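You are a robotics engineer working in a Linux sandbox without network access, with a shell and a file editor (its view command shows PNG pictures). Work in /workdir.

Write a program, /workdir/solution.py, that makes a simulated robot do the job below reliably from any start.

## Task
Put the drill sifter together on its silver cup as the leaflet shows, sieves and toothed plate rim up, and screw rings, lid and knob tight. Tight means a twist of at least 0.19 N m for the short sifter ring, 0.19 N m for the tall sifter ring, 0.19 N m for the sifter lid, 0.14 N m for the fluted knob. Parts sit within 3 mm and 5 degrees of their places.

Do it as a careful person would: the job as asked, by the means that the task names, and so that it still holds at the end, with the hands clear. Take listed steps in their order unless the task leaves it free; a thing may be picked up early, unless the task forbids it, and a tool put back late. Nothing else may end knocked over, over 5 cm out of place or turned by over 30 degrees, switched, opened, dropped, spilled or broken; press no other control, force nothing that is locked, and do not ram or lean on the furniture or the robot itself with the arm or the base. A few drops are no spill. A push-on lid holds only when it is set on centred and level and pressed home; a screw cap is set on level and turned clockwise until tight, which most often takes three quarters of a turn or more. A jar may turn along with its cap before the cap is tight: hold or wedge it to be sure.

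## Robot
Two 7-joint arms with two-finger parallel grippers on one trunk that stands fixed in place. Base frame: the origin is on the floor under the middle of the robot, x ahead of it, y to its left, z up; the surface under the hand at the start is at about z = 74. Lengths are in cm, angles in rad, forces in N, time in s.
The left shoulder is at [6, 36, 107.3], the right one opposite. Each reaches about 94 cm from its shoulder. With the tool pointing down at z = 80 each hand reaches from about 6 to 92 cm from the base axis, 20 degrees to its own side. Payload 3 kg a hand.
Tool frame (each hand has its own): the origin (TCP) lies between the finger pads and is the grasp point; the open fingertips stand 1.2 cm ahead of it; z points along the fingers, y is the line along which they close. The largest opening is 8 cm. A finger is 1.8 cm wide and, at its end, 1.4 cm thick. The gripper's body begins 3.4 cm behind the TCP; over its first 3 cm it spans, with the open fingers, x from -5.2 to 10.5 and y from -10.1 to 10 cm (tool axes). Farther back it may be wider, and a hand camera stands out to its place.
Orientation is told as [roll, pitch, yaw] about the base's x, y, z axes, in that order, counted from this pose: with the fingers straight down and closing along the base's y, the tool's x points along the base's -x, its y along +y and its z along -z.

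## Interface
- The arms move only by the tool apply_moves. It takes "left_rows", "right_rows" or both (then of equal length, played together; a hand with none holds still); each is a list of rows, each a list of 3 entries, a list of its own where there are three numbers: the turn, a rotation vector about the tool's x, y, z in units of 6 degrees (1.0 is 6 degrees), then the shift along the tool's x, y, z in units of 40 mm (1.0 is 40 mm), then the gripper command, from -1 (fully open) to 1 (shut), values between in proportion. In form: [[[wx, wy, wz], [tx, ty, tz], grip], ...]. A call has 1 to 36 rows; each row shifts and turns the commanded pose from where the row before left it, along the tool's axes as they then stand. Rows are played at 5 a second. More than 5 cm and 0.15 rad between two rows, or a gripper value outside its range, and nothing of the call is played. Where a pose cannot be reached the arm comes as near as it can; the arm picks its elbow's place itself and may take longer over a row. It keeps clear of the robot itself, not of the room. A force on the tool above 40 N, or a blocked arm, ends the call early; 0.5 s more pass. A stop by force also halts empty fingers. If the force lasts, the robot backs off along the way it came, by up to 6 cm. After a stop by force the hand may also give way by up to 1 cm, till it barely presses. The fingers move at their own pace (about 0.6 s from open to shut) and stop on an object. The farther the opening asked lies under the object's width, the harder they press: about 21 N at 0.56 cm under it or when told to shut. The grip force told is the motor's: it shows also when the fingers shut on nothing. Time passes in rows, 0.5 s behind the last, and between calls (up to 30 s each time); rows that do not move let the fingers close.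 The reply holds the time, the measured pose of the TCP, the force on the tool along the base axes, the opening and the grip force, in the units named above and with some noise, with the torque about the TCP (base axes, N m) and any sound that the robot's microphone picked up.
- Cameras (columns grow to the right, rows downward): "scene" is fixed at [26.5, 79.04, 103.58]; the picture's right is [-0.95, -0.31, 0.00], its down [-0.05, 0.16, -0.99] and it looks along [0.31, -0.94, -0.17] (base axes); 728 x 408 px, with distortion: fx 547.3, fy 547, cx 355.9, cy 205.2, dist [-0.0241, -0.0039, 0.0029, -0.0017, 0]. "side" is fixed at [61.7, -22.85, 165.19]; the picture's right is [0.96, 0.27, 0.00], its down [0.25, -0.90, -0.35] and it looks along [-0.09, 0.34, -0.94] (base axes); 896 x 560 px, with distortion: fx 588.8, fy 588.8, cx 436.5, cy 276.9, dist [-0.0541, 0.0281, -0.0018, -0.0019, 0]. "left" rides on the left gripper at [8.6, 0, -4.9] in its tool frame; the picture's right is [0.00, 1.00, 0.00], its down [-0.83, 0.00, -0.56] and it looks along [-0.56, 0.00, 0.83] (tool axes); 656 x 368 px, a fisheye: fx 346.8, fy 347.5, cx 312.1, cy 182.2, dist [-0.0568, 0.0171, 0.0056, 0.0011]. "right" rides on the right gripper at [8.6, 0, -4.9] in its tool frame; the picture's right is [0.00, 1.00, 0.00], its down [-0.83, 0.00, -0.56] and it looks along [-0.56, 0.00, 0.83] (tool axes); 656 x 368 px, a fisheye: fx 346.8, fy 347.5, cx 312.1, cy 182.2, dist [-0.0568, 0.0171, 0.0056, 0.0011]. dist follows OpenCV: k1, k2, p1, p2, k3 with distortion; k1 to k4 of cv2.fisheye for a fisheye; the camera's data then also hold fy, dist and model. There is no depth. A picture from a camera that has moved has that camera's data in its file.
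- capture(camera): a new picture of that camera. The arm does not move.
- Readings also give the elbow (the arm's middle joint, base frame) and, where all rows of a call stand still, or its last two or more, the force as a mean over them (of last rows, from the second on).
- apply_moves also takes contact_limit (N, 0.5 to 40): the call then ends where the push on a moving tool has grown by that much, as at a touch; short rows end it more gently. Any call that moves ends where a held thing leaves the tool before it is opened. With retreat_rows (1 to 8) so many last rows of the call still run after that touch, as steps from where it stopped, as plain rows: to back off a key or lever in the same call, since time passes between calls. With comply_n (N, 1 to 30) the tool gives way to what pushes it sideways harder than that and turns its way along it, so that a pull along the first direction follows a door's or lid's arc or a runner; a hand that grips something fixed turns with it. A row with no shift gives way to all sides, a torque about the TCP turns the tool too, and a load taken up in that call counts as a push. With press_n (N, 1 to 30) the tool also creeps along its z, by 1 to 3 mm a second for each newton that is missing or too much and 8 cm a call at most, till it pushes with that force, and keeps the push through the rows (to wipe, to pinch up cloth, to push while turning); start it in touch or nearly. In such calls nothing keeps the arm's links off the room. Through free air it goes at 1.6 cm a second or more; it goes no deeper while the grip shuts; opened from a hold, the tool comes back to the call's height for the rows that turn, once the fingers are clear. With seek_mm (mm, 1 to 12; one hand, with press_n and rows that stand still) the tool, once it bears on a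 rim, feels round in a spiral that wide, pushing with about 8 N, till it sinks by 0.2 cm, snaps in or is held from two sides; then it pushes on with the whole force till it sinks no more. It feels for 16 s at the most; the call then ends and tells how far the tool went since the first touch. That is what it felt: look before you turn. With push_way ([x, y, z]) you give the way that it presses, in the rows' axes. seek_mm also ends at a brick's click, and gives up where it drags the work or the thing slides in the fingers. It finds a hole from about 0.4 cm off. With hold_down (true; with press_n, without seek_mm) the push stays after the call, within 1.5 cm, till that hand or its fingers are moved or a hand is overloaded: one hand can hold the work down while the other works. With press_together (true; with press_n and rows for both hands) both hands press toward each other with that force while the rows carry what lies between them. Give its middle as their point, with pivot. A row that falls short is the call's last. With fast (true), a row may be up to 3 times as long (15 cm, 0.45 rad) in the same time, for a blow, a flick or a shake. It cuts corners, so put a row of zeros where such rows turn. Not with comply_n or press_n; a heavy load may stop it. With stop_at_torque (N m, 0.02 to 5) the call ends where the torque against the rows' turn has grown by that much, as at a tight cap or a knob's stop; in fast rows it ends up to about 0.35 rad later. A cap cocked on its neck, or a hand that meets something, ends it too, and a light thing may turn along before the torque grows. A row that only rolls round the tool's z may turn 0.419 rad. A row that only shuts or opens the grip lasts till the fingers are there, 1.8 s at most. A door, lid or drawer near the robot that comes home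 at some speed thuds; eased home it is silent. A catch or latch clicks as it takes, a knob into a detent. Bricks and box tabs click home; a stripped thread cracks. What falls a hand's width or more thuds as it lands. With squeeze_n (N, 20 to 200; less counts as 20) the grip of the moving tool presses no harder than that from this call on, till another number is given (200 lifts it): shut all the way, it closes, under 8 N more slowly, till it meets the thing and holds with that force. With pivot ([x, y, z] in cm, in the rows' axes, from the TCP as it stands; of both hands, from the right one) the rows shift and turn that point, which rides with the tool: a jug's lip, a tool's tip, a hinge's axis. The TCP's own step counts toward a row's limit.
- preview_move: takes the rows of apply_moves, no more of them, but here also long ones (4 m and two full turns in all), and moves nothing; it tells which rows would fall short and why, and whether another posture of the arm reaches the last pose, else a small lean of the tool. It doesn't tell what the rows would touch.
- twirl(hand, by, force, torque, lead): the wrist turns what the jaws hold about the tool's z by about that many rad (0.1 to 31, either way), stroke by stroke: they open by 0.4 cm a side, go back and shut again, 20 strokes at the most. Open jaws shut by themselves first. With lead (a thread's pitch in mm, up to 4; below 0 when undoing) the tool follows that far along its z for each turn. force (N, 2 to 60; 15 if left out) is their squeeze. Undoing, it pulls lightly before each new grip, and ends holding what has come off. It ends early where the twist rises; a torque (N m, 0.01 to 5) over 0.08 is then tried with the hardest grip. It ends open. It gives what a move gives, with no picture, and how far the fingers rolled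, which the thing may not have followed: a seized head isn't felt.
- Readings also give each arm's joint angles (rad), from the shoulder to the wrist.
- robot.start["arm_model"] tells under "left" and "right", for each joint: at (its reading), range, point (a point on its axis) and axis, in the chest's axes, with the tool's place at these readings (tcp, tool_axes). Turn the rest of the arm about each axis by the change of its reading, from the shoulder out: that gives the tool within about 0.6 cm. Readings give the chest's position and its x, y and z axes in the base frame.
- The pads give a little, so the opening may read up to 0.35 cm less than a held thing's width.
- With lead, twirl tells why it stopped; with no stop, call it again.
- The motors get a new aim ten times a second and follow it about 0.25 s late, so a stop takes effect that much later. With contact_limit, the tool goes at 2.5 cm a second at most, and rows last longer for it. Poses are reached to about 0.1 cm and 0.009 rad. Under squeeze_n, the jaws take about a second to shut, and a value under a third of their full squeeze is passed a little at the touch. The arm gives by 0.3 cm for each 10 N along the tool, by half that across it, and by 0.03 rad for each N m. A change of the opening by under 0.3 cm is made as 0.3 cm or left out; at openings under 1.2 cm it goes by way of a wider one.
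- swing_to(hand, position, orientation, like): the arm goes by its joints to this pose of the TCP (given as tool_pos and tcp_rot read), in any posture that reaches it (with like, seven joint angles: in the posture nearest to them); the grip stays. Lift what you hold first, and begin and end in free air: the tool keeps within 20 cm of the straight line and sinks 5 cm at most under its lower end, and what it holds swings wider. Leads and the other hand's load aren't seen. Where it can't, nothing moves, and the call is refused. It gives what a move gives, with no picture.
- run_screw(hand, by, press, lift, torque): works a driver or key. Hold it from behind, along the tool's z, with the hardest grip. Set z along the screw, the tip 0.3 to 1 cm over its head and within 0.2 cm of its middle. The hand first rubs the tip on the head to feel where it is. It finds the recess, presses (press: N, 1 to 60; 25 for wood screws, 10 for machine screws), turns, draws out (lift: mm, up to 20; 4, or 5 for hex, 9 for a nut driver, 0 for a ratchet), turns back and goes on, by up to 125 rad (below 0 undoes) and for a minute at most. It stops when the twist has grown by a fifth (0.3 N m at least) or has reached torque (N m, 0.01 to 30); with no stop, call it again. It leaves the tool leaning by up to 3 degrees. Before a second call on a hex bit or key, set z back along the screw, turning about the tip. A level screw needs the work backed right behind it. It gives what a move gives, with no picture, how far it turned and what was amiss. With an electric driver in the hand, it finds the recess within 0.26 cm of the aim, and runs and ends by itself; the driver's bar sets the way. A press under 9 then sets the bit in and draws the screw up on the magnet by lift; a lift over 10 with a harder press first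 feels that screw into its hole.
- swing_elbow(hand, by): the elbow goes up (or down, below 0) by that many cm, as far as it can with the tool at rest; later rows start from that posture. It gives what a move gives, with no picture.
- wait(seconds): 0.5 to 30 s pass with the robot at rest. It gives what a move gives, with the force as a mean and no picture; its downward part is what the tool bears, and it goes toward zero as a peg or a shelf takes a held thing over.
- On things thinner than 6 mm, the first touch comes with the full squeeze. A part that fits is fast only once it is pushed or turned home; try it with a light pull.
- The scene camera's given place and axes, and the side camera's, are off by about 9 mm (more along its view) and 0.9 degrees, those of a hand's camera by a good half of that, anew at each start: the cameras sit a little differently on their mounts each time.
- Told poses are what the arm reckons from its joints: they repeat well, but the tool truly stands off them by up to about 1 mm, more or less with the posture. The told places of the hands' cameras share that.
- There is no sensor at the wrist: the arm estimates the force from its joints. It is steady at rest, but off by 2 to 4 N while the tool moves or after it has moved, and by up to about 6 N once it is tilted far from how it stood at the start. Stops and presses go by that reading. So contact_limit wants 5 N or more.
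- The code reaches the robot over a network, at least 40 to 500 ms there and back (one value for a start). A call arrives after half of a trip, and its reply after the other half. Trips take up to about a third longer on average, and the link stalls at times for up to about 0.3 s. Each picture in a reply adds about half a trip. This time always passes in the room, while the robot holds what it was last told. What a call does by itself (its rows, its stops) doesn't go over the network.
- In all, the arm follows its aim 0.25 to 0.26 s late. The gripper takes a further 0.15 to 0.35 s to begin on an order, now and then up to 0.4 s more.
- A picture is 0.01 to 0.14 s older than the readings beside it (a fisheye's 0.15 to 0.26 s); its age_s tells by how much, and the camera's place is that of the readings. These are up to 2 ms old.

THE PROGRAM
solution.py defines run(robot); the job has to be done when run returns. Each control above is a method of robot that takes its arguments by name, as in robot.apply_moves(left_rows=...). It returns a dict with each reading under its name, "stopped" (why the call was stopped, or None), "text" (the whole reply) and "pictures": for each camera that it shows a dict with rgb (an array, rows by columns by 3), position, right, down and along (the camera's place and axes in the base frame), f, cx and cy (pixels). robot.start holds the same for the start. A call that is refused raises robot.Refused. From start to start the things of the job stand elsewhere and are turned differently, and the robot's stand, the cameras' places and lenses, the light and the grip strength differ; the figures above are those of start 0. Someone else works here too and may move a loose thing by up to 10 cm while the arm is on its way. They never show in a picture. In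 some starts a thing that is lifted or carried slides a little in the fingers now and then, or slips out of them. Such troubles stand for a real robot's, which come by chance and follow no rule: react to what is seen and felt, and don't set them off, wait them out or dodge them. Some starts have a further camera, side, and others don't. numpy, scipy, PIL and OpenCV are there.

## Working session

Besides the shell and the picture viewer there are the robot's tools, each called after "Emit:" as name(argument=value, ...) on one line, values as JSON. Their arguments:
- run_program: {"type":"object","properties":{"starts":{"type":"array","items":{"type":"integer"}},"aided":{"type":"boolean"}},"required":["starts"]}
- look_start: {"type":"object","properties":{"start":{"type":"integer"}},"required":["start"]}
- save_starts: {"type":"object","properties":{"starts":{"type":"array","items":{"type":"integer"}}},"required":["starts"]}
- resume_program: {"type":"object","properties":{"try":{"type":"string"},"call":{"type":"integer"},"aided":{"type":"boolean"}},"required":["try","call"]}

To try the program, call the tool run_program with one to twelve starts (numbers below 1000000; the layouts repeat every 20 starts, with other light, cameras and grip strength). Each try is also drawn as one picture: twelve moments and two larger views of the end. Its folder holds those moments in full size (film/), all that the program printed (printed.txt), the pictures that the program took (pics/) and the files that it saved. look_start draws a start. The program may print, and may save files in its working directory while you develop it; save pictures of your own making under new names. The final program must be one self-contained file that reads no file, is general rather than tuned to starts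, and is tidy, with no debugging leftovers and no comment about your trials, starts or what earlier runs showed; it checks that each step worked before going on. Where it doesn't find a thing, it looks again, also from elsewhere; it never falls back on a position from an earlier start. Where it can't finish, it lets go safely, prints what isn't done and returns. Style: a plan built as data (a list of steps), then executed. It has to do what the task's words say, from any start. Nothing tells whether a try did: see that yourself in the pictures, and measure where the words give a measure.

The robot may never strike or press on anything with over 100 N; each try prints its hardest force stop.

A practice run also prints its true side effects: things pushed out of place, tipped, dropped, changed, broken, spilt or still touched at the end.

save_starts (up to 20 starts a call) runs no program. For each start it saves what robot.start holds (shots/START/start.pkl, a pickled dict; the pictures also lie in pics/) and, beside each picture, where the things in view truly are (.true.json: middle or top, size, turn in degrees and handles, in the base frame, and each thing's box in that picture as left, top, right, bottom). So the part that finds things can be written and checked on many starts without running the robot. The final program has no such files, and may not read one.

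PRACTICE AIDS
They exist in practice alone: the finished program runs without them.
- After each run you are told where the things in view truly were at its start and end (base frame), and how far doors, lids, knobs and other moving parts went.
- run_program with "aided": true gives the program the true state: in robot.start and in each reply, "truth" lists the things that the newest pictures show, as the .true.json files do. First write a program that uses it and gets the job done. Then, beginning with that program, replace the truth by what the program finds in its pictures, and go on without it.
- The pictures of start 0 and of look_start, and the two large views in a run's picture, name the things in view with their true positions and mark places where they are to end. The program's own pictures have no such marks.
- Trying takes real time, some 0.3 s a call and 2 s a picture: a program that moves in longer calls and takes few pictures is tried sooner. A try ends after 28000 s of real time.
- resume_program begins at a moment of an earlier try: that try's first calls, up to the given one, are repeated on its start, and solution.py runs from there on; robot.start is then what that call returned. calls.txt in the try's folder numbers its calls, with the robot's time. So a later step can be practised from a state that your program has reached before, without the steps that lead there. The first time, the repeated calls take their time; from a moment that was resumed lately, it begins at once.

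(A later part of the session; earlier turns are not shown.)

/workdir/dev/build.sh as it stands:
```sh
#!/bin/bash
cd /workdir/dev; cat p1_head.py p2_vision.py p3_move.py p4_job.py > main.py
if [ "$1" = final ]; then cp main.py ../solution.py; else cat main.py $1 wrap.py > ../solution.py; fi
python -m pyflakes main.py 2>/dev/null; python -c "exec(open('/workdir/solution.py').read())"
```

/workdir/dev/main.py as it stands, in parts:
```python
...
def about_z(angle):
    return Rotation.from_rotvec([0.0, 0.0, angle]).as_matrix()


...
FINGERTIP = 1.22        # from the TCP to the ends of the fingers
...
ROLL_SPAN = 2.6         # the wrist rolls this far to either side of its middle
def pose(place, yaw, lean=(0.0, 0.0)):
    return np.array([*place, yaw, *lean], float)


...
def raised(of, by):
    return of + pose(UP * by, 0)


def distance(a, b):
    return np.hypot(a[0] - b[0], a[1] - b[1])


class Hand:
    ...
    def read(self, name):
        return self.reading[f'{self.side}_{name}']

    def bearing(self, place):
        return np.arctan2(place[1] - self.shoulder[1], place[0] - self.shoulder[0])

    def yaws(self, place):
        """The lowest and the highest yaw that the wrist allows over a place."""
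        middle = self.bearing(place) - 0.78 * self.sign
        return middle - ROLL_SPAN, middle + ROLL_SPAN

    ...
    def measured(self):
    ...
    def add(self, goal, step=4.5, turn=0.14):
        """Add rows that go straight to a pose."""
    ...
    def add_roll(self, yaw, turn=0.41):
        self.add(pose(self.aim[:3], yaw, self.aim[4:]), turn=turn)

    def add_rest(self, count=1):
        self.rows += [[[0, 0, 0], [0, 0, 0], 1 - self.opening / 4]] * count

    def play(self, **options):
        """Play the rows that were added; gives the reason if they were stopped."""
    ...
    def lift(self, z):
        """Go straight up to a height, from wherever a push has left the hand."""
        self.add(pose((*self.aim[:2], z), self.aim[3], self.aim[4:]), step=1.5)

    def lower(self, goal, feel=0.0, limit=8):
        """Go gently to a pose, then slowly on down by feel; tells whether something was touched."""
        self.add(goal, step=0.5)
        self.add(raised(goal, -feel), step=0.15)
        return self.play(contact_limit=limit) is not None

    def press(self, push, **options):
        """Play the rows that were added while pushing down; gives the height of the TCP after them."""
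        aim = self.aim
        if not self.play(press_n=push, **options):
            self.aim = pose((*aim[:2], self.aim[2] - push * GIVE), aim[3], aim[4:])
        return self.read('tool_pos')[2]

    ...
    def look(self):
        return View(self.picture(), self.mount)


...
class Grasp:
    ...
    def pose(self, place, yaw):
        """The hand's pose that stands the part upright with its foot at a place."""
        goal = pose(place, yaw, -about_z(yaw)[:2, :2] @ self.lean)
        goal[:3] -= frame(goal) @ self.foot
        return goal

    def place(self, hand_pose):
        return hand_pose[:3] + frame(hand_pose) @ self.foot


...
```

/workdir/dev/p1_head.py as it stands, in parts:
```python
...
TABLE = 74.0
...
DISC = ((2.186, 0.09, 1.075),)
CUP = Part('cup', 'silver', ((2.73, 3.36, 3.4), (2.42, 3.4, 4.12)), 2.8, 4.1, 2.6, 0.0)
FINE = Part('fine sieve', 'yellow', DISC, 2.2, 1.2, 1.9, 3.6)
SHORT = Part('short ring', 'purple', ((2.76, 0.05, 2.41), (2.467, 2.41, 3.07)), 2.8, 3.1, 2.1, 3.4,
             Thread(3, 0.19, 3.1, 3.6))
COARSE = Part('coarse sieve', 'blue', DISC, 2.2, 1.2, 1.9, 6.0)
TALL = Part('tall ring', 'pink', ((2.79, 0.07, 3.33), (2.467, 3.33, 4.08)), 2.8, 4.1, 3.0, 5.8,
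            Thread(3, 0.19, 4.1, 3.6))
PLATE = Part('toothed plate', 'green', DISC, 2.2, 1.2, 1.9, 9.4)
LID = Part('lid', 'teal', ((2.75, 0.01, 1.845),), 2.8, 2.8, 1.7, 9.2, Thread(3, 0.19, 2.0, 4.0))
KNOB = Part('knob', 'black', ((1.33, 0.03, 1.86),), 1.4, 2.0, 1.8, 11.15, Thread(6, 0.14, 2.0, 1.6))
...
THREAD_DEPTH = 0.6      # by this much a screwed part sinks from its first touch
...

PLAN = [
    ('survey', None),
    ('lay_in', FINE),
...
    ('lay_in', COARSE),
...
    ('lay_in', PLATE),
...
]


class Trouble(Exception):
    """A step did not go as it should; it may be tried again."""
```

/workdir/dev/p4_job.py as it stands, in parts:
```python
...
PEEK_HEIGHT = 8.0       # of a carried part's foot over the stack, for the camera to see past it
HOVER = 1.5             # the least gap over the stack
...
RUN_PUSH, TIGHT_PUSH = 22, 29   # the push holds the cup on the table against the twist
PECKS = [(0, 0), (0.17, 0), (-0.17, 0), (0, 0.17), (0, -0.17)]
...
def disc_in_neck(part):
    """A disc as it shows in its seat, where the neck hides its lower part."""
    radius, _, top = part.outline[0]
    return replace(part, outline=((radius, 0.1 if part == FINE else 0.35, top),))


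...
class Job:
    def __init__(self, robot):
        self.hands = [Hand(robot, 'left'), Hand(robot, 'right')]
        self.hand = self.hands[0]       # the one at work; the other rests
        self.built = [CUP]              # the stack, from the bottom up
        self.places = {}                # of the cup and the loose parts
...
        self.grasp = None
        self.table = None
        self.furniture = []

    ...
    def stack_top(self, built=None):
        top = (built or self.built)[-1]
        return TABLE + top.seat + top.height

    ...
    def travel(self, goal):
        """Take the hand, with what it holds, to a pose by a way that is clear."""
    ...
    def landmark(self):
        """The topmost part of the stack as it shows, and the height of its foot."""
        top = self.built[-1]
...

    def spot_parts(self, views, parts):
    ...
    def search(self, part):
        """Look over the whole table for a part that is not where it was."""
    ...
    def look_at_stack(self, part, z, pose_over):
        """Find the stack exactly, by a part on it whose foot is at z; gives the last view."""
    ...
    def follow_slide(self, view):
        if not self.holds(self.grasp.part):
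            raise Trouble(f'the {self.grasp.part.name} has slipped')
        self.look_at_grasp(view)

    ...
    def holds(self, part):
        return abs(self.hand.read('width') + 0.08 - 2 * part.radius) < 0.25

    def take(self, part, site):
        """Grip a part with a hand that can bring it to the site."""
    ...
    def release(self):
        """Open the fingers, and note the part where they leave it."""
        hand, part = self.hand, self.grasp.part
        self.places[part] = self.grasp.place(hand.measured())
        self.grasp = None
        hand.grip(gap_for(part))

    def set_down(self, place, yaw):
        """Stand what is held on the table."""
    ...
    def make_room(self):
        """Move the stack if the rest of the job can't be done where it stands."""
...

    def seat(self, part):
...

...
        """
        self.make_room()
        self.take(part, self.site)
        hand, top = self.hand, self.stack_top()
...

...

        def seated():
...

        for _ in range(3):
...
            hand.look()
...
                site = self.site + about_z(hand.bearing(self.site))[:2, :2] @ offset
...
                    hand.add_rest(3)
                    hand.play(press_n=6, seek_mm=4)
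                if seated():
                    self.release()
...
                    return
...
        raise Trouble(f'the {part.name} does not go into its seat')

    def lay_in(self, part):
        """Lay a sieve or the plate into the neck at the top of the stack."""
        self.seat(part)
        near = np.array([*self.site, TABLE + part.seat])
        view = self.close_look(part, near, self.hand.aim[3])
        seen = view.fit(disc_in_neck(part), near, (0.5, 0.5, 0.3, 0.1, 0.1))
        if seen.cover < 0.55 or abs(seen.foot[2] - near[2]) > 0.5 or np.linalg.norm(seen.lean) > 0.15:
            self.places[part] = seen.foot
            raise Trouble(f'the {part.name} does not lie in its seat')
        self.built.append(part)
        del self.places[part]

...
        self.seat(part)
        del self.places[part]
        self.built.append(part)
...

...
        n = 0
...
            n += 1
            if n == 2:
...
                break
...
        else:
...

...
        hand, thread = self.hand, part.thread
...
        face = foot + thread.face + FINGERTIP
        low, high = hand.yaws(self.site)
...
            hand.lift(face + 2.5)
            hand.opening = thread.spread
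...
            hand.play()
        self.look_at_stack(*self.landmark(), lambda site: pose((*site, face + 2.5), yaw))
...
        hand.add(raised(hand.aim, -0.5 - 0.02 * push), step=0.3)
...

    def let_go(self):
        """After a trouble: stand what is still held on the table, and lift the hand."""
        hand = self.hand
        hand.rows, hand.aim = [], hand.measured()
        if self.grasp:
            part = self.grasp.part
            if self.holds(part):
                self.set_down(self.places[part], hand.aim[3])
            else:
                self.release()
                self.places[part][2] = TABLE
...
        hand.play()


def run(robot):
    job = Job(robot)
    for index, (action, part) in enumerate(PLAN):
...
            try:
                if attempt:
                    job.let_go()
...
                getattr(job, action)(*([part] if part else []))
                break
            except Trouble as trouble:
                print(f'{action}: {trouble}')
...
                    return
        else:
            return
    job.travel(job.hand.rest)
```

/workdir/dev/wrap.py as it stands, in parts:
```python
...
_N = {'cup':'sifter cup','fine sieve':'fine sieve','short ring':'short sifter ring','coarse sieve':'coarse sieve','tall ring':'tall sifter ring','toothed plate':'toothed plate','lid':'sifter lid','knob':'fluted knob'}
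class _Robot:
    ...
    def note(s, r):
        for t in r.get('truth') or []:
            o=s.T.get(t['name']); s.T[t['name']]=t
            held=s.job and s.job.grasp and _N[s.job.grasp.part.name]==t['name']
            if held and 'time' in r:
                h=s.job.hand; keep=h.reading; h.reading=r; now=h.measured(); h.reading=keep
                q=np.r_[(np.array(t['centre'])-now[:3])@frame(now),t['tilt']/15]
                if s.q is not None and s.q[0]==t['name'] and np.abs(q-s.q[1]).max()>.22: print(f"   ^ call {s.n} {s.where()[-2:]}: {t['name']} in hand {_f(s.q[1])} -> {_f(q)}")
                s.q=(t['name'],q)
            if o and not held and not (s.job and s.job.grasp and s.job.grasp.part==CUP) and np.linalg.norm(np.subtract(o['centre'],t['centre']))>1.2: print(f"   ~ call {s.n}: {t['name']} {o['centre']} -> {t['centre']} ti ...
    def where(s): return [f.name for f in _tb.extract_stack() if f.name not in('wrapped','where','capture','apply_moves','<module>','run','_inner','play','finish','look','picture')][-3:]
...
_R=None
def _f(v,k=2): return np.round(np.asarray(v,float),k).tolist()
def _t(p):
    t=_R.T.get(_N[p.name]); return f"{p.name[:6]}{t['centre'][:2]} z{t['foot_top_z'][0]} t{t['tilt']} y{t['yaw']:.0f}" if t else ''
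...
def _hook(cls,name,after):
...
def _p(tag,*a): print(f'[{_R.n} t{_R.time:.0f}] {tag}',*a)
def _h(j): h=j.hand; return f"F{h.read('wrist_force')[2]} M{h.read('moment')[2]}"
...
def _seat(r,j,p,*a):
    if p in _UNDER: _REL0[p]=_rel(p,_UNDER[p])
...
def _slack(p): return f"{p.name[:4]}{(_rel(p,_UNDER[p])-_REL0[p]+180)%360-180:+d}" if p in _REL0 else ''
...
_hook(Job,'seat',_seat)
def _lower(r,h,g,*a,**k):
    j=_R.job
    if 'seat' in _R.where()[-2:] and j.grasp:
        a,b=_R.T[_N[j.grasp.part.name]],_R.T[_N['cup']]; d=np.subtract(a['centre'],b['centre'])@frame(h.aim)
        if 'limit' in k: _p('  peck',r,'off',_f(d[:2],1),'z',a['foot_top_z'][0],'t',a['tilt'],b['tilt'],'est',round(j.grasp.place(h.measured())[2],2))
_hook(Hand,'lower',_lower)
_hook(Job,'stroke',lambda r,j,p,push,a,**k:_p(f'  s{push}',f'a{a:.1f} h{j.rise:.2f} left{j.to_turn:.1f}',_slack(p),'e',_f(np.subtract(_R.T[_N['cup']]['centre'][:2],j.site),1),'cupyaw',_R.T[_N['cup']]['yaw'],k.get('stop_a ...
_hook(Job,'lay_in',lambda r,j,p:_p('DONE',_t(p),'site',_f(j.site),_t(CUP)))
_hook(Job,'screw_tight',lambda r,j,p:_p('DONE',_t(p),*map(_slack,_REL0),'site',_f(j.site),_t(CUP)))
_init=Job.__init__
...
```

```bash
cd /workdir/dev; python - <<'E'
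s=open('p1_head.py').read()
a=s.index("PLAN = ["); b=s.index("class Trouble")
s=s[:a]+'''PLAN = [
    ('survey', None),
    ('lay_in', FINE),
    ('set_on', SHORT),
    ('screw_tight', SHORT),
    ('lay_in', COARSE),
    ('set_on', TALL),
    ('screw_tight', TALL),
    ('lay_in', PLATE),
    ('set_on', LID),
    ('screw_tight', LID),
    ('set_on', KNOB),
    ('screw_tight', KNOB),
]


'''+s[b:]
open('p1_head.py','w').write(s)
s=open('p4_job.py').read()
a=s.index("    def seat(self"); b=s.index("    def lay_in(self")
s=s[:a]+'''    def seat(self, part):
        """Fetch a part and let it go in its seat on the stack.

        A ring or the lid is let go just over its thread: held, it would jerk the stack as the
        thread takes, and toss the disc under it.
        """
        self.make_room()
        self.take(part, self.site)
        hand, top = self.hand, self.stack_top()
        bottom = TABLE + part.seat + (THREAD_DEPTH if part.thread else 0)
        over_disc = self.built[-1].outline == DISC

        def over(site, z):
            return self.grasp.pose((*site, z), hand.bearing(self.site))

        def seated():
            return self.grasp.place(hand.measured())[2] - bottom < (0.58 if over_disc else 0.15)

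        for _ in range(3):
            self.follow_slide(self.look_at_stack(*self.landmark(), lambda site: over(site, top + PEEK_HEIGHT)))
            hand.lower(over(self.site, top + HOVER))
            hand.look()
            for offset in PECKS if over_disc else PECKS[:1]:
                site = self.site + about_z(hand.bearing(self.site))[:2, :2] @ offset
                hand.add(over(site, top + 0.5), step=0.5)
                hand.lower(over(site, top + 0.2), top + 0.2 - bottom + (-0.35 if over_disc else 0.5), limit=6)
                if not seated() and not over_disc:
                    hand.add_rest(3)
                    hand.play(press_n=6, seek_mm=4)
                if seated():
                    self.release()
                    self.places[CUP][:2] = self.places[part][:2]
                    return
                hand.lift(over(site, top + 0.5)[2])
        raise Trouble(f'the {part.name} does not go into its seat')

'''+s[b:]
s=s.replace('''        self.seat(part)
        self.release()
        near =''','''        self.seat(part)
        near =''')
a=s.index("    def screw_on(self"); b=s.index("    def let_go(self")
s=s[:a]+'''    def set_on(self, part):
        """Set a ring, the lid or the knob on the start of its thread."""
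        self.seat(part)
        del self.places[part]
        self.built.append(part)
        self.rise, self.to_turn = THREAD_DEPTH, part.thread.turns * 2 * np.pi

    def screw_tight(self, part):
        """Run the topmost part down its thread, wring it, and try that it resists."""
        n = 0
        while self.to_turn > 0.5:
            self.stroke(part, RUN_PUSH, min(self.to_turn, 2 * ROLL_SPAN), stop_at_torque=0.25)
            n += 1
            if n == 2:
                self.stroke(part, TIGHT_PUSH, 1.0, stop_at_torque=TEST_TWIST)
        wrung = False
        for _ in range(12):
            resists = 'torque' in (self.stroke(part, TIGHT_PUSH, 1.0, stop_at_torque=TEST_TWIST) or '')
            if resists and wrung:
                break
            wrung = resists and not self.stroke(part, TIGHT_PUSH, 1.0)
        else:
            raise Trouble(f'the {part.name} does not get tight')
        if self.rise > 0.2:
            raise Trouble(f'the {part.name} jams before it is down')

    def stroke(self, part, push, angle, **options):
        """Press the fingertips on the part and turn clockwise; gives the reason if that was stopped."""
        hand, thread = self.hand, part.thread
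        foot = TABLE + part.seat + self.rise
        face = foot + thread.face + FINGERTIP
        low, high = hand.yaws(self.site)
        yaw = np.clip(hand.bearing(self.site) + angle / 2, low + angle, high)
        if distance(hand.aim, self.site) < 1.5:
            hand.lift(face + 2.5)
            hand.opening = thread.spread
            hand.add_roll(yaw)
            hand.play()
        mark = (LID, TABLE + LID.seat) if part == KNOB else (part, foot)
        self.look_at_stack(*mark, lambda site: pose((*site, face + 2.5), yaw))
        hand.add(pose((*self.site, face + 0.5), yaw), step=0.5)
        hand.add(raised(hand.aim, -0.5 - 0.02 * push), step=0.3)
        aim = hand.aim
        if not hand.play(contact_limit=push):
            hand.aim = aim
        hand.add_rest(2)
        hand.add_roll(yaw - angle, 0.3 if push == RUN_PUSH else 0.1)
        self.rise += hand.press(push, **options) - face
        self.to_turn -= yaw - hand.aim[3]
        stopped = hand.reading['stopped']
        hand.lift(face + 2.5)
        hand.play()
        return stopped

'''+s[b:]
s=s.replace("RUN_PUSH, TIGHT_PUSH = 16, 29 ","TEST_TWIST = 0.21\nRUN_PUSH, TIGHT_PUSH = 22, 29 ")
s=s.replace("        self.grasp = None\n        self.table","        self.rise = 0.0                 # of the topmost screwed part over its tight height\n        self.to_turn = 0.0              # what is left of its thread\n        self.grasp = None\n        self.table")
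s=s.replace('''        return disc_in_neck(top) if top.outline == DISC else top, TABLE + top.seat
''','''        if top.outline == DISC:
            return disc_in_neck(top), TABLE + top.seat
        return (LID, TABLE + LID.seat) if top == KNOB else (top, TABLE + top.seat + self.rise * (self.to_turn > 0))
''').replace('''        mark = (LID, TABLE + LID.seat) if part == KNOB else (part, foot)
        self.look_at_stack(*mark,''','''        self.look_at_stack(*self.landmark(),''')
a=s.index("    def let_go(self")
s=s[:a]+'''    def let_go(self):
        """After a trouble: stand what is still held on the table, and lift the hand."""
        hand = self.hand
        hand.rows, hand.aim = [], hand.measured()
        if self.grasp:
            part = self.grasp.part
            if self.holds(part):
                self.set_down(self.places[part], hand.aim[3])
            else:
                self.release()
                self.places[part][2] = TABLE
        hand.lift(hand.aim[2] + 3)
        hand.play()


def run(robot):
    job = Job(robot)
    for index, (action, part) in enumerate(PLAN):
        for attempt in range(3):
            try:
                if attempt:
                    job.let_go()
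                    job.search(CUP)
                getattr(job, action)(*([part] if part else []))
                break
            except Trouble as trouble:
                print(f'{action}: {trouble}')
                if action == 'screw_tight':
                    return
        else:
            return
    job.travel(job.hand.rest)
'''
open('p4_job.py','w').write(s)
s=open('wrap.py').read()
s=s.replace("_p('seat',j.hand.side,_h(j),'est',_f(j.grasp.place(j.hand.measured())),_t(p),_t(CUP))","_p('seat',j.hand.side,'est',_f(j.places[p]),_t(p),_t(CUP),'under',_t(j.built[-1]))")
a=s.index("_hook(Job,'stroke'"); b=s.index("_hook(Job,'lay_in'")
s=s[:a]+'''_hook(Job,'stroke',lambda r,j,p,push,a,**k:_p(f'  s{push}',f'a{a:.1f} h{j.rise:.2f} left{j.to_turn:.1f}',_slack(p),'e',_f(np.subtract(_R.T[_N['cup']]['centre'][:2],j.site),1),'cupyaw',_R.T[_N['cup']]['yaw'],k.get('stop_at_torque',''),r and r[11:17]+('T' if 'torque' in r else 'F')))
'''+s[b:]
s=s.replace("_hook(Job,'screw_on'","_hook(Job,'screw_tight'").replace("if k: _p('  peck'","if 'limit' in k: _p('  peck'").replace("def _lower(r,h,g,**k)","def _lower(r,h,g,*a,**k)")
s=s.replace("if o and not held and","if o and not held and not (s.job and s.job.grasp and s.job.grasp.part==CUP) and")
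open('wrap.py','w').write(s)
E
./build.sh; grep -n "places\[part\]\[:2\]" p4_job.py | head -3
```

```text
60:        posts = [(*self.places[part][:2], part.radius, self.places[part][2] + part.height)
257:            near = np.array([*self.places[part][:2], z])
263:            self.places[part][:2] = seen.foot[:2]
```

Emit:
run_program(starts=[2,6,8,9,10,11,12,13,15,17,18,19], aided=true)

```text
start 2: the program ran to its end; ended at 753 s after 391 calls; force stops 1, the hardest at 40 N; side effects: none; picture: runs/025_start2/film.png
truly, at the start (base frame, cm): sifter cup middle [50.1, 8.7, 76.0], turned 88.0 degrees; fine sieve middle [51.1, 33.9, 74.6], turned -72.0 degrees; coarse sieve middle [67.4, 21.8, 74.6], turned 120.0 degrees; toothed plate middle [52.7, 17.6, 74.6], turned -137.0 degrees; short sifter ring middle [60.2, -7.4, 75.5], turned 26.0 degrees; tall sifter ring middle [58.2, 25.4, 76.0], turned 93.0 degrees; sifter lid middle [64.1, 3.8, 75.4], turned 167.0 degrees; fluted knob middle [59.0, 36.4, 75.0], turned -97.0 degrees; leaflet middle [82.1, 18.7, 87.3], turned -90.0 degrees; teal t-shirt middle [57.6, -46.0, 76.4], its own corners (two of the hem, then the upper outer ends) [[56.9, -43.0, 74.1], [55.7, -45.2, 74.1], [59.9, -50.9, 74.1], [49.6, -44.4, 74.7]], the middle of its top edge [63.7, -45.9, 75.0], 23% lying open
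truly, at the end (base frame, cm): sifter cup middle [62.8, -7.0, 76.0], turned 163.0 degrees; fine sieve middle [62.8, -7.0, 78.2], turned 2.0 degrees; coarse sieve middle [62.8, -7.0, 80.6], turned 98.0 degrees; toothed plate middle [62.8, -7.0, 84.0], turned 6.0 degrees; short sifter ring middle [62.8, -7.0, 79.0], turned 80.0 degrees; tall sifter ring middle [62.8, -7.0, 81.9], turned 115.0 degrees; sifter lid middle [62.8, -7.0, 84.6], turned -72.0 degrees; fluted knob middle [62.8, -7.0, 86.1], turned 152.0 degrees; teal t-shirt middle [57.6, -46.0, 76.4], its own corners (two of the hem, then the upper outer ends) [[56.9, -43.0, 74.1], [55.7, -45.2, 74.1], [59.9, -50.9, 74.1], [49.6, -44.4, 74.7]], the middle of its top edge [63.7, -45.9, 75.0], 23% lying open
END shor-1 tall+5 lid+5 knob+1 ['cup', 'fine ', 'short', 'coars', 'tall ', 'tooth', 'lid', 'knob']

start 6: the program ran to its end; ended at 167 s after 87 calls; force stops 0; side effects: none; picture: runs/025_start6/film.png
truly, at the start (base frame, cm): sifter cup middle [54.6, 13.2, 76.0], turned -53.0 degrees; fine sieve middle [49.7, -13.7, 74.6], turned -48.0 degrees; coarse sieve middle [46.5, 12.0, 74.6], turned -99.0 degrees; toothed plate middle [62.5, 5.5, 74.6], turned -6.0 degrees; short sifter ring middle [61.7, -4.4, 75.5], turned 133.0 degrees; tall sifter ring middle [49.2, 3.1, 76.0], turned 176.0 degrees; sifter lid middle [46.3, -26.1, 75.4], turned 84.0 degrees; fluted knob middle [57.8, -12.8, 75.0], turned 92.0 degrees; leaflet middle [80.2, -6.6, 87.3], turned -88.0 degrees
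truly, at the end (base frame, cm): sifter cup middle [56.1, 18.1, 76.0], turned -51.0 degrees; fine sieve middle [56.1, 18.1, 78.2], turned -46.0 degrees; coarse sieve middle [46.5, 12.0, 74.6], turned -99.0 degrees; toothed plate middle [63.6, 8.3, 74.6], turned -11.0 degrees; short sifter ring middle [62.4, 6.4, 76.2], turned 144.0 degrees; tall sifter ring middle [49.2, 3.1, 76.0], turned 176.0 degrees; sifter lid middle [46.3, -26.1, 75.4], turned 84.0 degrees; fluted knob middle [57.8, -12.8, 75.0], turned 92.0 degrees; leaflet middle [80.2, -6.6, 87.3], turned -88.0 degrees; teal t-shirt middle [57.6, -66.0, 76.4], its own corners (two of the hem, then the upper outer ends) [[56.9, -63.0, 74.1], [55.7, -65.2, 74.1], [59.9, -70.9, 74.1], [49.6, -64.4, 74.7]], the middle of its top edge [63.7, -65.9, 75.0], 23% lying open
END ['cup', 'fine ']

start 8: the program ran to its end; ended at 347 s after 198 calls; force stops 0; side effects: none; picture: runs/025_start8/film.png
truly, at the start (base frame, cm): sifter cup middle [54.9, 8.2, 76.0], turned 20.0 degrees; fine sieve middle [39.1, 14.0, 74.6], turned 57.0 degrees; coarse sieve middle [37.0, 32.5, 74.6], turned -27.0 degrees; toothed plate middle [49.6, 18.3, 74.6], turned 54.0 degrees; short sifter ring middle [39.9, 4.7, 75.5], turned -113.0 degrees; tall sifter ring middle [49.7, 33.7, 76.0], turned 105.0 degrees; sifter lid middle [48.0, -7.5, 75.4], turned -95.0 degrees; fluted knob middle [40.0, -14.1, 75.0], turned -144.0 degrees; leaflet middle [72.1, 13.2, 87.3], turned -90.0 degrees
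truly, at the end (base frame, cm): sifter cup middle [53.0, 13.7, 76.0], turned -3.0 degrees; fine sieve middle [53.0, 13.7, 78.2], turned 41.0 degrees; coarse sieve middle [53.0, 13.7, 80.6], turned -24.0 degrees; toothed plate middle [42.6, 22.7, 74.6], turned 38.0 degrees; short sifter ring middle [53.0, 13.7, 79.0], turned -128.0 degrees; tall sifter ring middle [48.5, 19.4, 76.8], turned 155.0 degrees; sifter lid middle [48.0, -7.5, 75.4], turned -95.0 degrees; fluted knob middle [40.0, -14.1, 75.0], turned -144.0 degrees; leaflet middle [72.1, 13.2, 87.3], turned -90.0 degrees; teal t-shirt middle [47.6, -51.0, 76.4], its own corners (two of the hem, then the upper outer ends) [[46.9, -48.0, 74.1], [45.7, -50.2, 74.1], [50.0, -55.9, 74.1], [39.6, -49.3, 74.7]], the middle of its top edge [53.7, -50.9, 75.0], 23% lying open
END shor+5 ['cup', 'fine ', 'short', 'coars']

start 9: the program ran to its end; ended at 765 s after 385 calls; force stops 0; side effects: none; picture: runs/025_start9/film.png
truly, at the start (base frame, cm): sifter cup middle [53.7, -3.9, 76.0], turned -167.0 degrees; fine sieve middle [64.6, -6.4, 74.6], turned 42.0 degrees; coarse sieve middle [68.1, 32.3, 74.6], turned 176.0 degrees; toothed plate middle [58.9, 9.3, 74.6], turned -135.0 degrees; short sifter ring middle [66.1, -20.2, 75.5], turned 51.0 degrees; tall sifter ring middle [68.6, 18.1, 76.0], turned -70.0 degrees; sifter lid middle [54.9, 19.9, 75.4], turned -139.0 degrees; fluted knob middle [60.8, 29.0, 75.0], turned 179.0 degrees; leaflet middle [86.1, 14.7, 87.3], turned -91.0 degrees; teal t-shirt middle [62.6, -51.0, 76.4], its own corners (two of the hem, then the upper outer ends) [[61.9, -48.0, 74.1], [60.7, -50.2, 74.1], [64.9, -55.9, 74.1], [54.6, -49.4,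 74.7]], the middle of its top edge [68.7, -50.9, 75.0], 23% lying open
truly, at the end (base frame, cm): sifter cup middle [64.5, -0.7, 76.0], turned 116.0 degrees; fine sieve middle [64.5, -0.7, 78.2], turned -18.0 degrees; coarse sieve middle [64.5, -0.7, 80.6], turned 0.0 degrees; toothed plate middle [64.5, -0.7, 84.0], turned 145.0 degrees; short sifter ring middle [64.5, -0.7, 79.0], turned -24.0 degrees; tall sifter ring middle [64.5, -0.7, 81.9], turned 120.0 degrees; sifter lid middle [64.5, -0.7, 84.6], turned 113.0 degrees; fluted knob middle [64.5, -0.7, 86.1], turned 98.0 degrees; teal t-shirt middle [62.6, -51.0, 76.4], its own corners (two of the hem, then the upper outer ends) [[61.9, -48.0, 74.1], [60.7, -50.2, 74.1], [64.9, -55.9, 74.1], [54.6, -49.4, 74.7]], the middle of its top edge [68.7, -50.9, 75.0], 23% lying open
END shor+0 tall+4 lid+10 knob+0 ['cup', 'fine ', 'short', 'coars', 'tall ', 'tooth', 'lid', 'knob']

start 10: the program ran to its end; ended at 428 s after 247 calls; force stops 0; side effects: none; picture: runs/025_start10/film.png
truly, at the start (base frame, cm): sifter cup middle [59.5, 15.2, 76.0], turned -25.0 degrees; fine sieve middle [51.0, 8.4, 74.6], turned -96.0 degrees; coarse sieve middle [68.3, 27.8, 74.6], turned 33.0 degrees; toothed plate middle [50.5, 28.9, 74.6], turned -165.0 degrees; short sifter ring middle [63.8, -6.9, 75.5], turned -32.0 degrees; tall sifter ring middle [66.3, 5.5, 76.0], turned -139.0 degrees; sifter lid middle [58.6, -19.9, 75.4], turned -144.0 degrees; fluted knob middle [53.7, -6.4, 75.0], turned 140.0 degrees
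truly, at the end (base frame, cm): sifter cup middle [64.4, 14.3, 76.0], turned 161.0 degrees; fine sieve middle [64.4, 14.3, 78.2], turned 67.0 degrees; coarse sieve middle [64.4, 14.4, 80.6], turned -2.0 degrees; toothed plate middle [50.5, 28.9, 74.6], turned -165.0 degrees; short sifter ring middle [64.4, 14.3, 79.0], turned -174.0 degrees; tall sifter ring middle [64.4, 14.3, 81.9], turned 147.0 degrees; sifter lid middle [58.6, -19.9, 75.4], turned -144.0 degrees; fluted knob middle [53.7, -6.4, 75.0], turned 140.0 degrees; leaflet middle [83.6, 2.5, 87.3], turned -93.0 degrees; teal t-shirt middle [62.6, -56.0, 76.4], its own corners (two of the hem, then the upper outer ends) [[61.9, -53.0, 74.1], [60.7, -55.2, 74.1], [64.9, -60.9, 74.1], [54.6, -54.4, 74.7]], the middle of its top edge [68.7, -55.9, 75.0], 23% lying open
END shor+2 tall+7 ['cup', 'fine ', 'short', 'coars', 'tall ']

start 11: the program ran to its end; ended at 767 s after 384 calls; force stops 0; side effects: none; picture: runs/025_start11/film.png
truly, at the start (base frame, cm): sifter cup middle [64.3, -8.0, 76.0], turned 92.0 degrees; fine sieve middle [54.9, -22.6, 74.6], turned 164.0 degrees; coarse sieve middle [56.8, 22.0, 74.6], turned -45.0 degrees; toothed plate middle [66.3, 15.7, 74.6], turned 119.0 degrees; short sifter ring middle [62.0, 0.9, 75.5], turned 94.0 degrees; tall sifter ring middle [54.9, 10.9, 76.0], turned 31.0 degrees; sifter lid middle [52.6, -5.0, 75.4], turned -109.0 degrees; fluted knob middle [47.2, 9.3, 75.0], turned -85.0 degrees; leaflet middle [82.9, 7.8, 87.3], turned -89.0 degrees; teal t-shirt middle [57.6, -61.0, 76.4], its own corners (two of the hem, then the upper outer ends) [[56.9, -58.0, 74.1], [55.7, -60.2, 74.1], [59.9, -65.9, 74.1],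 [49.6, -59.4, 74.7]], the middle of its top edge [63.7, -60.9, 75.0], 23% lying open
truly, at the end (base frame, cm): sifter cup middle [70.1, -5.9, 76.0], turned 161.0 degrees; fine sieve middle [70.1, -5.9, 78.2], turned -99.0 degrees; coarse sieve middle [70.1, -5.9, 80.6], turned 108.0 degrees; toothed plate middle [70.1, -5.9, 84.0], turned -33.0 degrees; short sifter ring middle [70.1, -5.9, 79.0], turned -100.0 degrees; tall sifter ring middle [70.1, -5.9, 81.9], turned 174.0 degrees; sifter lid middle [70.1, -5.9, 84.6], turned 132.0 degrees; fluted knob middle [70.1, -5.9, 86.1], turned -121.0 degrees; teal t-shirt middle [57.6, -61.0, 76.4], its own corners (two of the hem, then the upper outer ends) [[56.9, -58.0, 74.1], [55.7, -60.2, 74.1], [59.9, -65.9, 74.1], [49.6, -59.4, 74.7]], the middle of its top edge [63.7, -60.9, 75.0], 23% lying open
END shor+6 tall+6 lid+6 knob+0 ['cup', 'fine ', 'short', 'coars', 'tall ', 'tooth', 'lid', 'knob']

start 12: the program ran to its end; ended at 662 s after 356 calls; force stops 0; side effects: none; picture: runs/025_start12/film.png
truly, at the start (base frame, cm): sifter cup middle [55.6, -5.3, 76.0], turned 125.0 degrees; fine sieve middle [63.5, -18.1, 74.6], turned -22.0 degrees; coarse sieve middle [71.3, 20.9, 74.6], turned -27.0 degrees; toothed plate middle [65.6, 2.5, 74.6], turned 129.0 degrees; short sifter ring middle [51.4, 6.7, 75.5], turned -75.0 degrees; tall sifter ring middle [51.9, 23.6, 76.0], turned -118.0 degrees; sifter lid middle [54.6, -25.4, 75.4], turned -91.0 degrees; fluted knob middle [64.3, 18.0, 75.0], turned -100.0 degrees; leaflet middle [85.7, 8.2, 87.3], turned -90.0 degrees; teal t-shirt middle [62.6, -56.0, 76.4], its own corners (two of the hem, then the upper outer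 ends) [[61.9, -53.0, 74.1], [60.7, -55.2, 74.1], [65.0, -60.9, 74.1], [54.6, -54.3, 74.7]], the middle of its top edge [68.7, -55.9, 75.0], 23% lying open
truly, at the end (base frame, cm): sifter cup middle [63.3, -9.2, 76.0], turned 65.0 degrees; fine sieve middle [63.3, -9.2, 78.2], turned -54.0 degrees; coarse sieve middle [63.4, -9.2, 80.6], turned 40.0 degrees; toothed plate middle [63.3, -9.2, 84.0], turned -75.0 degrees; short sifter ring middle [63.3, -9.2, 79.0], turned -144.0 degrees; tall sifter ring middle [63.3, -9.2, 81.9], turned -1.0 degrees; sifter lid middle [63.3, -9.2, 84.6], turned 115.0 degrees; fluted knob middle [63.3, -9.2, 86.1], turned -137.0 degrees; teal t-shirt middle [62.6, -56.0, 76.4], its own corners (two of the hem, then the upper outer ends) [[61.9, -53.0, 74.1], [60.7, -55.2, 74.1], [65.0, -60.9, 74.1], [54.6, -54.3, 74.7]], the middle of its top edge [68.7, -55.9, 75.0], 23% lying open
END shor+0 tall+5 lid+5 knob+6 ['cup', 'fine ', 'short', 'coars', 'tall ', 'tooth', 'lid', 'knob']

start 13: the program ran to its end; ended at 617 s after 335 calls; force stops 0; side effects: none; picture: runs/025_start13/film.png
truly, at the start (base frame, cm): sifter cup middle [51.2, -17.4, 76.0], turned -27.0 degrees; fine sieve middle [40.3, 4.9, 74.6], turned -178.0 degrees; coarse sieve middle [51.4, 20.1, 74.6], turned 91.0 degrees; toothed plate middle [40.4, 13.5, 74.6], turned 166.0 degrees; short sifter ring middle [61.9, 10.8, 75.5], turned -79.0 degrees; tall sifter ring middle [60.0, 20.6, 76.0], turned -167.0 degrees; sifter lid middle [50.8, 6.7, 75.4], turned 69.0 degrees; fluted knob middle [48.5, 13.5, 75.0], turned 3.0 degrees; leaflet middle [77.0, 0.4, 87.3], turned -91.0 degrees; teal t-shirt middle [52.6, -56.0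, 76.4], its own corners (two of the hem, then the upper outer ends) [[51.9, -53.0, 74.1], [50.7, -55.2, 74.1], [54.9, -60.9, 74.1], [44.6, -54.4, 74.7]], the middle of its top edge [58.7, -55.9, 75.0], 23% lying open
truly, at the end (base frame, cm): sifter cup middle [56.1, -20.5, 76.0], turned 26.0 degrees; fine sieve middle [56.1, -20.5, 78.2], turned -114.0 degrees; coarse sieve middle [56.1, -20.5, 80.6], turned -123.0 degrees; toothed plate middle [56.1, -20.5, 84.0], turned 37.0 degrees; short sifter ring middle [56.1, -20.5, 79.0], turned -61.0 degrees; tall sifter ring middle [56.1, -20.5, 81.9], turned -21.0 degrees; sifter lid middle [56.1, -20.5, 84.6], turned -44.0 degrees; fluted knob middle [56.1, -20.5, 86.1], turned -31.0 degrees; teal t-shirt middle [52.6, -56.0, 76.4], its own corners (two of the hem, then the upper outer ends) [[51.9, -53.0, 74.1], [50.7, -55.2, 74.1], [54.9, -60.9, 74.1], [44.6, -54.4, 74.7]], the middle of its top edge [58.7, -55.9, 75.0], 23% lying open
END shor+2 tall+7 lid+7 knob-1 ['cup', 'fine ', 'short', 'coars', 'tall ', 'tooth', 'lid', 'knob']

start 15: the program ran to its end; ended at 435 s after 217 calls; force stops 1, the hardest at 40 N; side effects: none; picture: runs/025_start15/film.png
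truly, at the start (base frame, cm): sifter cup middle [63.8, -31.1, 76.0], turned 61.0 degrees; fine sieve middle [63.1, -13.7, 74.6], turned -2.0 degrees; coarse sieve middle [57.2, 7.2, 74.6], turned 107.0 degrees; toothed plate middle [48.2, 2.7, 74.6], turned 14.0 degrees; short sifter ring middle [56.8, 15.5, 75.5], turned 26.0 degrees; tall sifter ring middle [61.9, 25.0, 76.0], turned -25.0 degrees; sifter lid middle [55.5, -16.9, 75.4], turned 169.0 degrees; fluted knob middle [56.3, -5.7, 75.0], turned -143.0 degrees; leaflet middle [77.2, -0.6, 87.3], turned -90.0 degrees
truly, at the end (base frame, cm): sifter cup middle [43.0, -23.1, 76.0], turned -20.0 degrees; fine sieve middle [43.1, -23.1, 78.2], turned -64.0 degrees; coarse sieve middle [57.2, 7.2, 74.6], turned 107.0 degrees; toothed plate middle [48.2, 2.7, 74.6], turned 14.0 degrees; short sifter ring middle [43.0, -23.1, 79.0], turned -86.0 degrees; tall sifter ring middle [61.9, 25.0, 76.0], turned -25.0 degrees; sifter lid middle [55.5, -16.9, 75.4], turned 169.0 degrees; fluted knob middle [56.3, -5.7, 75.0], turned -143.0 degrees; leaflet middle [77.2, -0.6, 87.3], turned -90.0 degrees; teal t-shirt middle [52.6, -66.0, 76.4], its own corners (two of the hem, then the upper outer ends) [[51.9, -63.0, 74.1], [50.7, -65.2, 74.1], [54.9, -70.9, 74.1], [44.6, -64.4, 74.7]], the middle of its top edge [58.7, -65.9, 75.0], 23% lying open
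END shor+4 ['cup', 'fine ', 'short']

start 17: the program ran to its end; ended at 349 s after 200 calls; force stops 0; side effects: none; picture: runs/025_start17/film.png
truly, at the start (base frame, cm): sifter cup middle [68.0, 19.2, 76.0], turned 108.0 degrees; fine sieve middle [64.3, -17.6, 74.6], turned -40.0 degrees; coarse sieve middle [62.8, 37.6, 74.6], turned 173.0 degrees; toothed plate middle [63.1, 5.5, 74.6], turned 65.0 degrees; short sifter ring middle [54.0, -1.6, 75.5], turned 48.0 degrees; tall sifter ring middle [64.5, 30.0, 76.0], turned 170.0 degrees; sifter lid middle [58.9, 21.7, 75.4], turned 177.0 degrees; fluted knob middle [70.4, -3.2, 75.0], turned -11.0 degrees; leaflet middle [85.7, 13.1, 87.3], turned -97.0 degrees
truly, at the end (base frame, cm): sifter cup middle [51.2, -16.6, 76.0], turned 14.0 degrees; fine sieve middle [51.3, -16.6, 78.2], turned -113.0 degrees; coarse sieve middle [62.8, 37.6, 74.6], turned 173.0 degrees; toothed plate middle [63.1, 5.5, 74.6], turned 65.0 degrees; short sifter ring middle [51.2, -16.6, 79.0], turned -49.0 degrees; tall sifter ring middle [64.5, 30.0, 76.0], turned 170.0 degrees; sifter lid middle [58.9, 21.7, 75.4], turned 177.0 degrees; fluted knob middle [70.4, -3.2, 75.0], turned -11.0 degrees; teal t-shirt middle [62.6, -46.0, 76.4], its own corners (two of the hem, then the upper outer ends) [[61.9, -43.0, 74.1], [60.7, -45.2, 74.1], [65.0, -50.9, 74.1], [54.6, -44.3, 74.7]], the middle of its top edge [68.7, -45.9, 75.0], 23% lying open
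END shor+2 ['cup', 'fine ', 'short']

start 18: the program ran to its end; ended at 389 s after 248 calls; force stops 0; side effects: none; picture: runs/025_start18/film.png
truly, at the start (base frame, cm): sifter cup middle [54.7, -4.9, 76.0], turned 105.0 degrees; fine sieve middle [63.6, -21.8, 74.6], turned -146.0 degrees; coarse sieve middle [63.3, -6.9, 74.6], turned 120.0 degrees; toothed plate middle [44.6, 3.6, 74.6], turned 67.0 degrees; short sifter ring middle [45.7, 17.3, 75.5], turned -121.0 degrees; tall sifter ring middle [65.6, 20.3, 76.0], turned -178.0 degrees; sifter lid middle [52.3, -32.4, 75.4], turned 176.0 degrees; fluted knob middle [63.7, 5.5, 75.0], turned -163.0 degrees; teal t-shirt middle [57.6, -61.0, 76.4], its own corners (two of the hem, then the upper outer ends) [[56.9, -58.0, 74.1], [55.7, -60.2, 74.1], [59.9, -65.9, 74.1], [49.6, -59.4, 74.7]], the middle of its top edge [63.7, -60.9, 75.0], 23% lying open; leaflet middle [79.8, -10.2, 87.3], turned -92.0 degrees
truly, at the end (base frame, cm): sifter cup middle [51.9, -9.3, 76.0], turned 27.0 degrees; fine sieve middle [51.9, -9.2, 78.2], turned 164.0 degrees; coarse sieve middle [51.8, -9.2, 80.6], turned 177.0 degrees; toothed plate middle [44.6, 3.6, 74.6], turned 67.0 degrees; short sifter ring middle [51.9, -9.3, 79.0], turned 170.0 degrees; tall sifter ring middle [56.0, 5.8, 76.8], turned 163.0 degrees; sifter lid middle [52.3, -32.4, 75.4], turned 176.0 degrees; fluted knob middle [63.7, 5.5, 75.0], turned -163.0 degrees; teal t-shirt middle [57.6, -61.0, 76.4], its own corners (two of the hem, then the upper outer ends) [[56.9, -58.0, 74.1], [55.7, -60.2, 74.1], [59.9, -65.9, 74.1], [49.6, -59.4, 74.7]], the middle of its top edge [63.7, -60.9, 75.0], 23% lying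 open; leaflet middle [79.8, -10.2, 87.3], turned -92.0 degrees
END shor+5 ['cup', 'fine ', 'short', 'coars']

start 19: the program ran to its end; ended at 644 s after 347 calls; force stops 0; side effects: none; picture: runs/025_start19/film.png
truly, at the start (base frame, cm): sifter cup middle [57.1, -5.3, 76.0], turned -52.0 degrees; fine sieve middle [66.2, 1.8, 74.6], turned 27.0 degrees; coarse sieve middle [68.1, 11.3, 74.6], turned -47.0 degrees; toothed plate middle [69.2, 29.5, 74.6], turned 167.0 degrees; short sifter ring middle [53.0, 33.2, 75.5], turned -162.0 degrees; tall sifter ring middle [67.2, 20.4, 76.0], turned 134.0 degrees; sifter lid middle [51.9, 5.0, 75.4], turned 0.0 degrees; fluted knob middle [59.6, 16.8, 75.0], turned -124.0 degrees; teal t-shirt middle [62.6, -51.0, 76.4], its own corners (two of the hem, then the upper outer ends) [[61.9, -48.0, 74.1], [60.7, -50.2, 74.1], [64.9, -55.9, 74.1], [54.6, -49.4, 74.7]], the middle of its top edge [68.7, -50.9, 75.0], 23% lying open; leaflet middle [86.9, 13.0, 87.3], turned -90.0 degrees
truly, at the end (base frame, cm): sifter cup middle [66.7, -7.3, 76.0], turned -77.0 degrees; fine sieve middle [66.7, -7.2, 78.2], turned 87.0 degrees; coarse sieve middle [66.7, -7.3, 80.6], turned 60.0 degrees; toothed plate middle [66.7, -7.3, 84.0], turned -12.0 degrees; short sifter ring middle [66.7, -7.3, 79.0], turned 180.0 degrees; tall sifter ring middle [66.7, -7.3, 81.9], turned -151.0 degrees; sifter lid middle [66.7, -7.3, 84.6], turned -125.0 degrees; fluted knob middle [66.7, -7.3, 86.1], turned 179.0 degrees; teal t-shirt middle [62.6, -51.0, 76.4], its own corners (two of the hem, then the upper outer ends) [[61.9, -48.0, 74.1], [60.7, -50.2, 74.1], [64.9, -55.9, 74.1], [54.6, -49.4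, 74.7]], the middle of its top edge [68.7, -50.9, 75.0], 23% lying open
END shor+2 tall+8 lid+9 knob+0 ['cup', 'fine ', 'short', 'coars', 'tall ', 'tooth', 'lid', 'knob']
```

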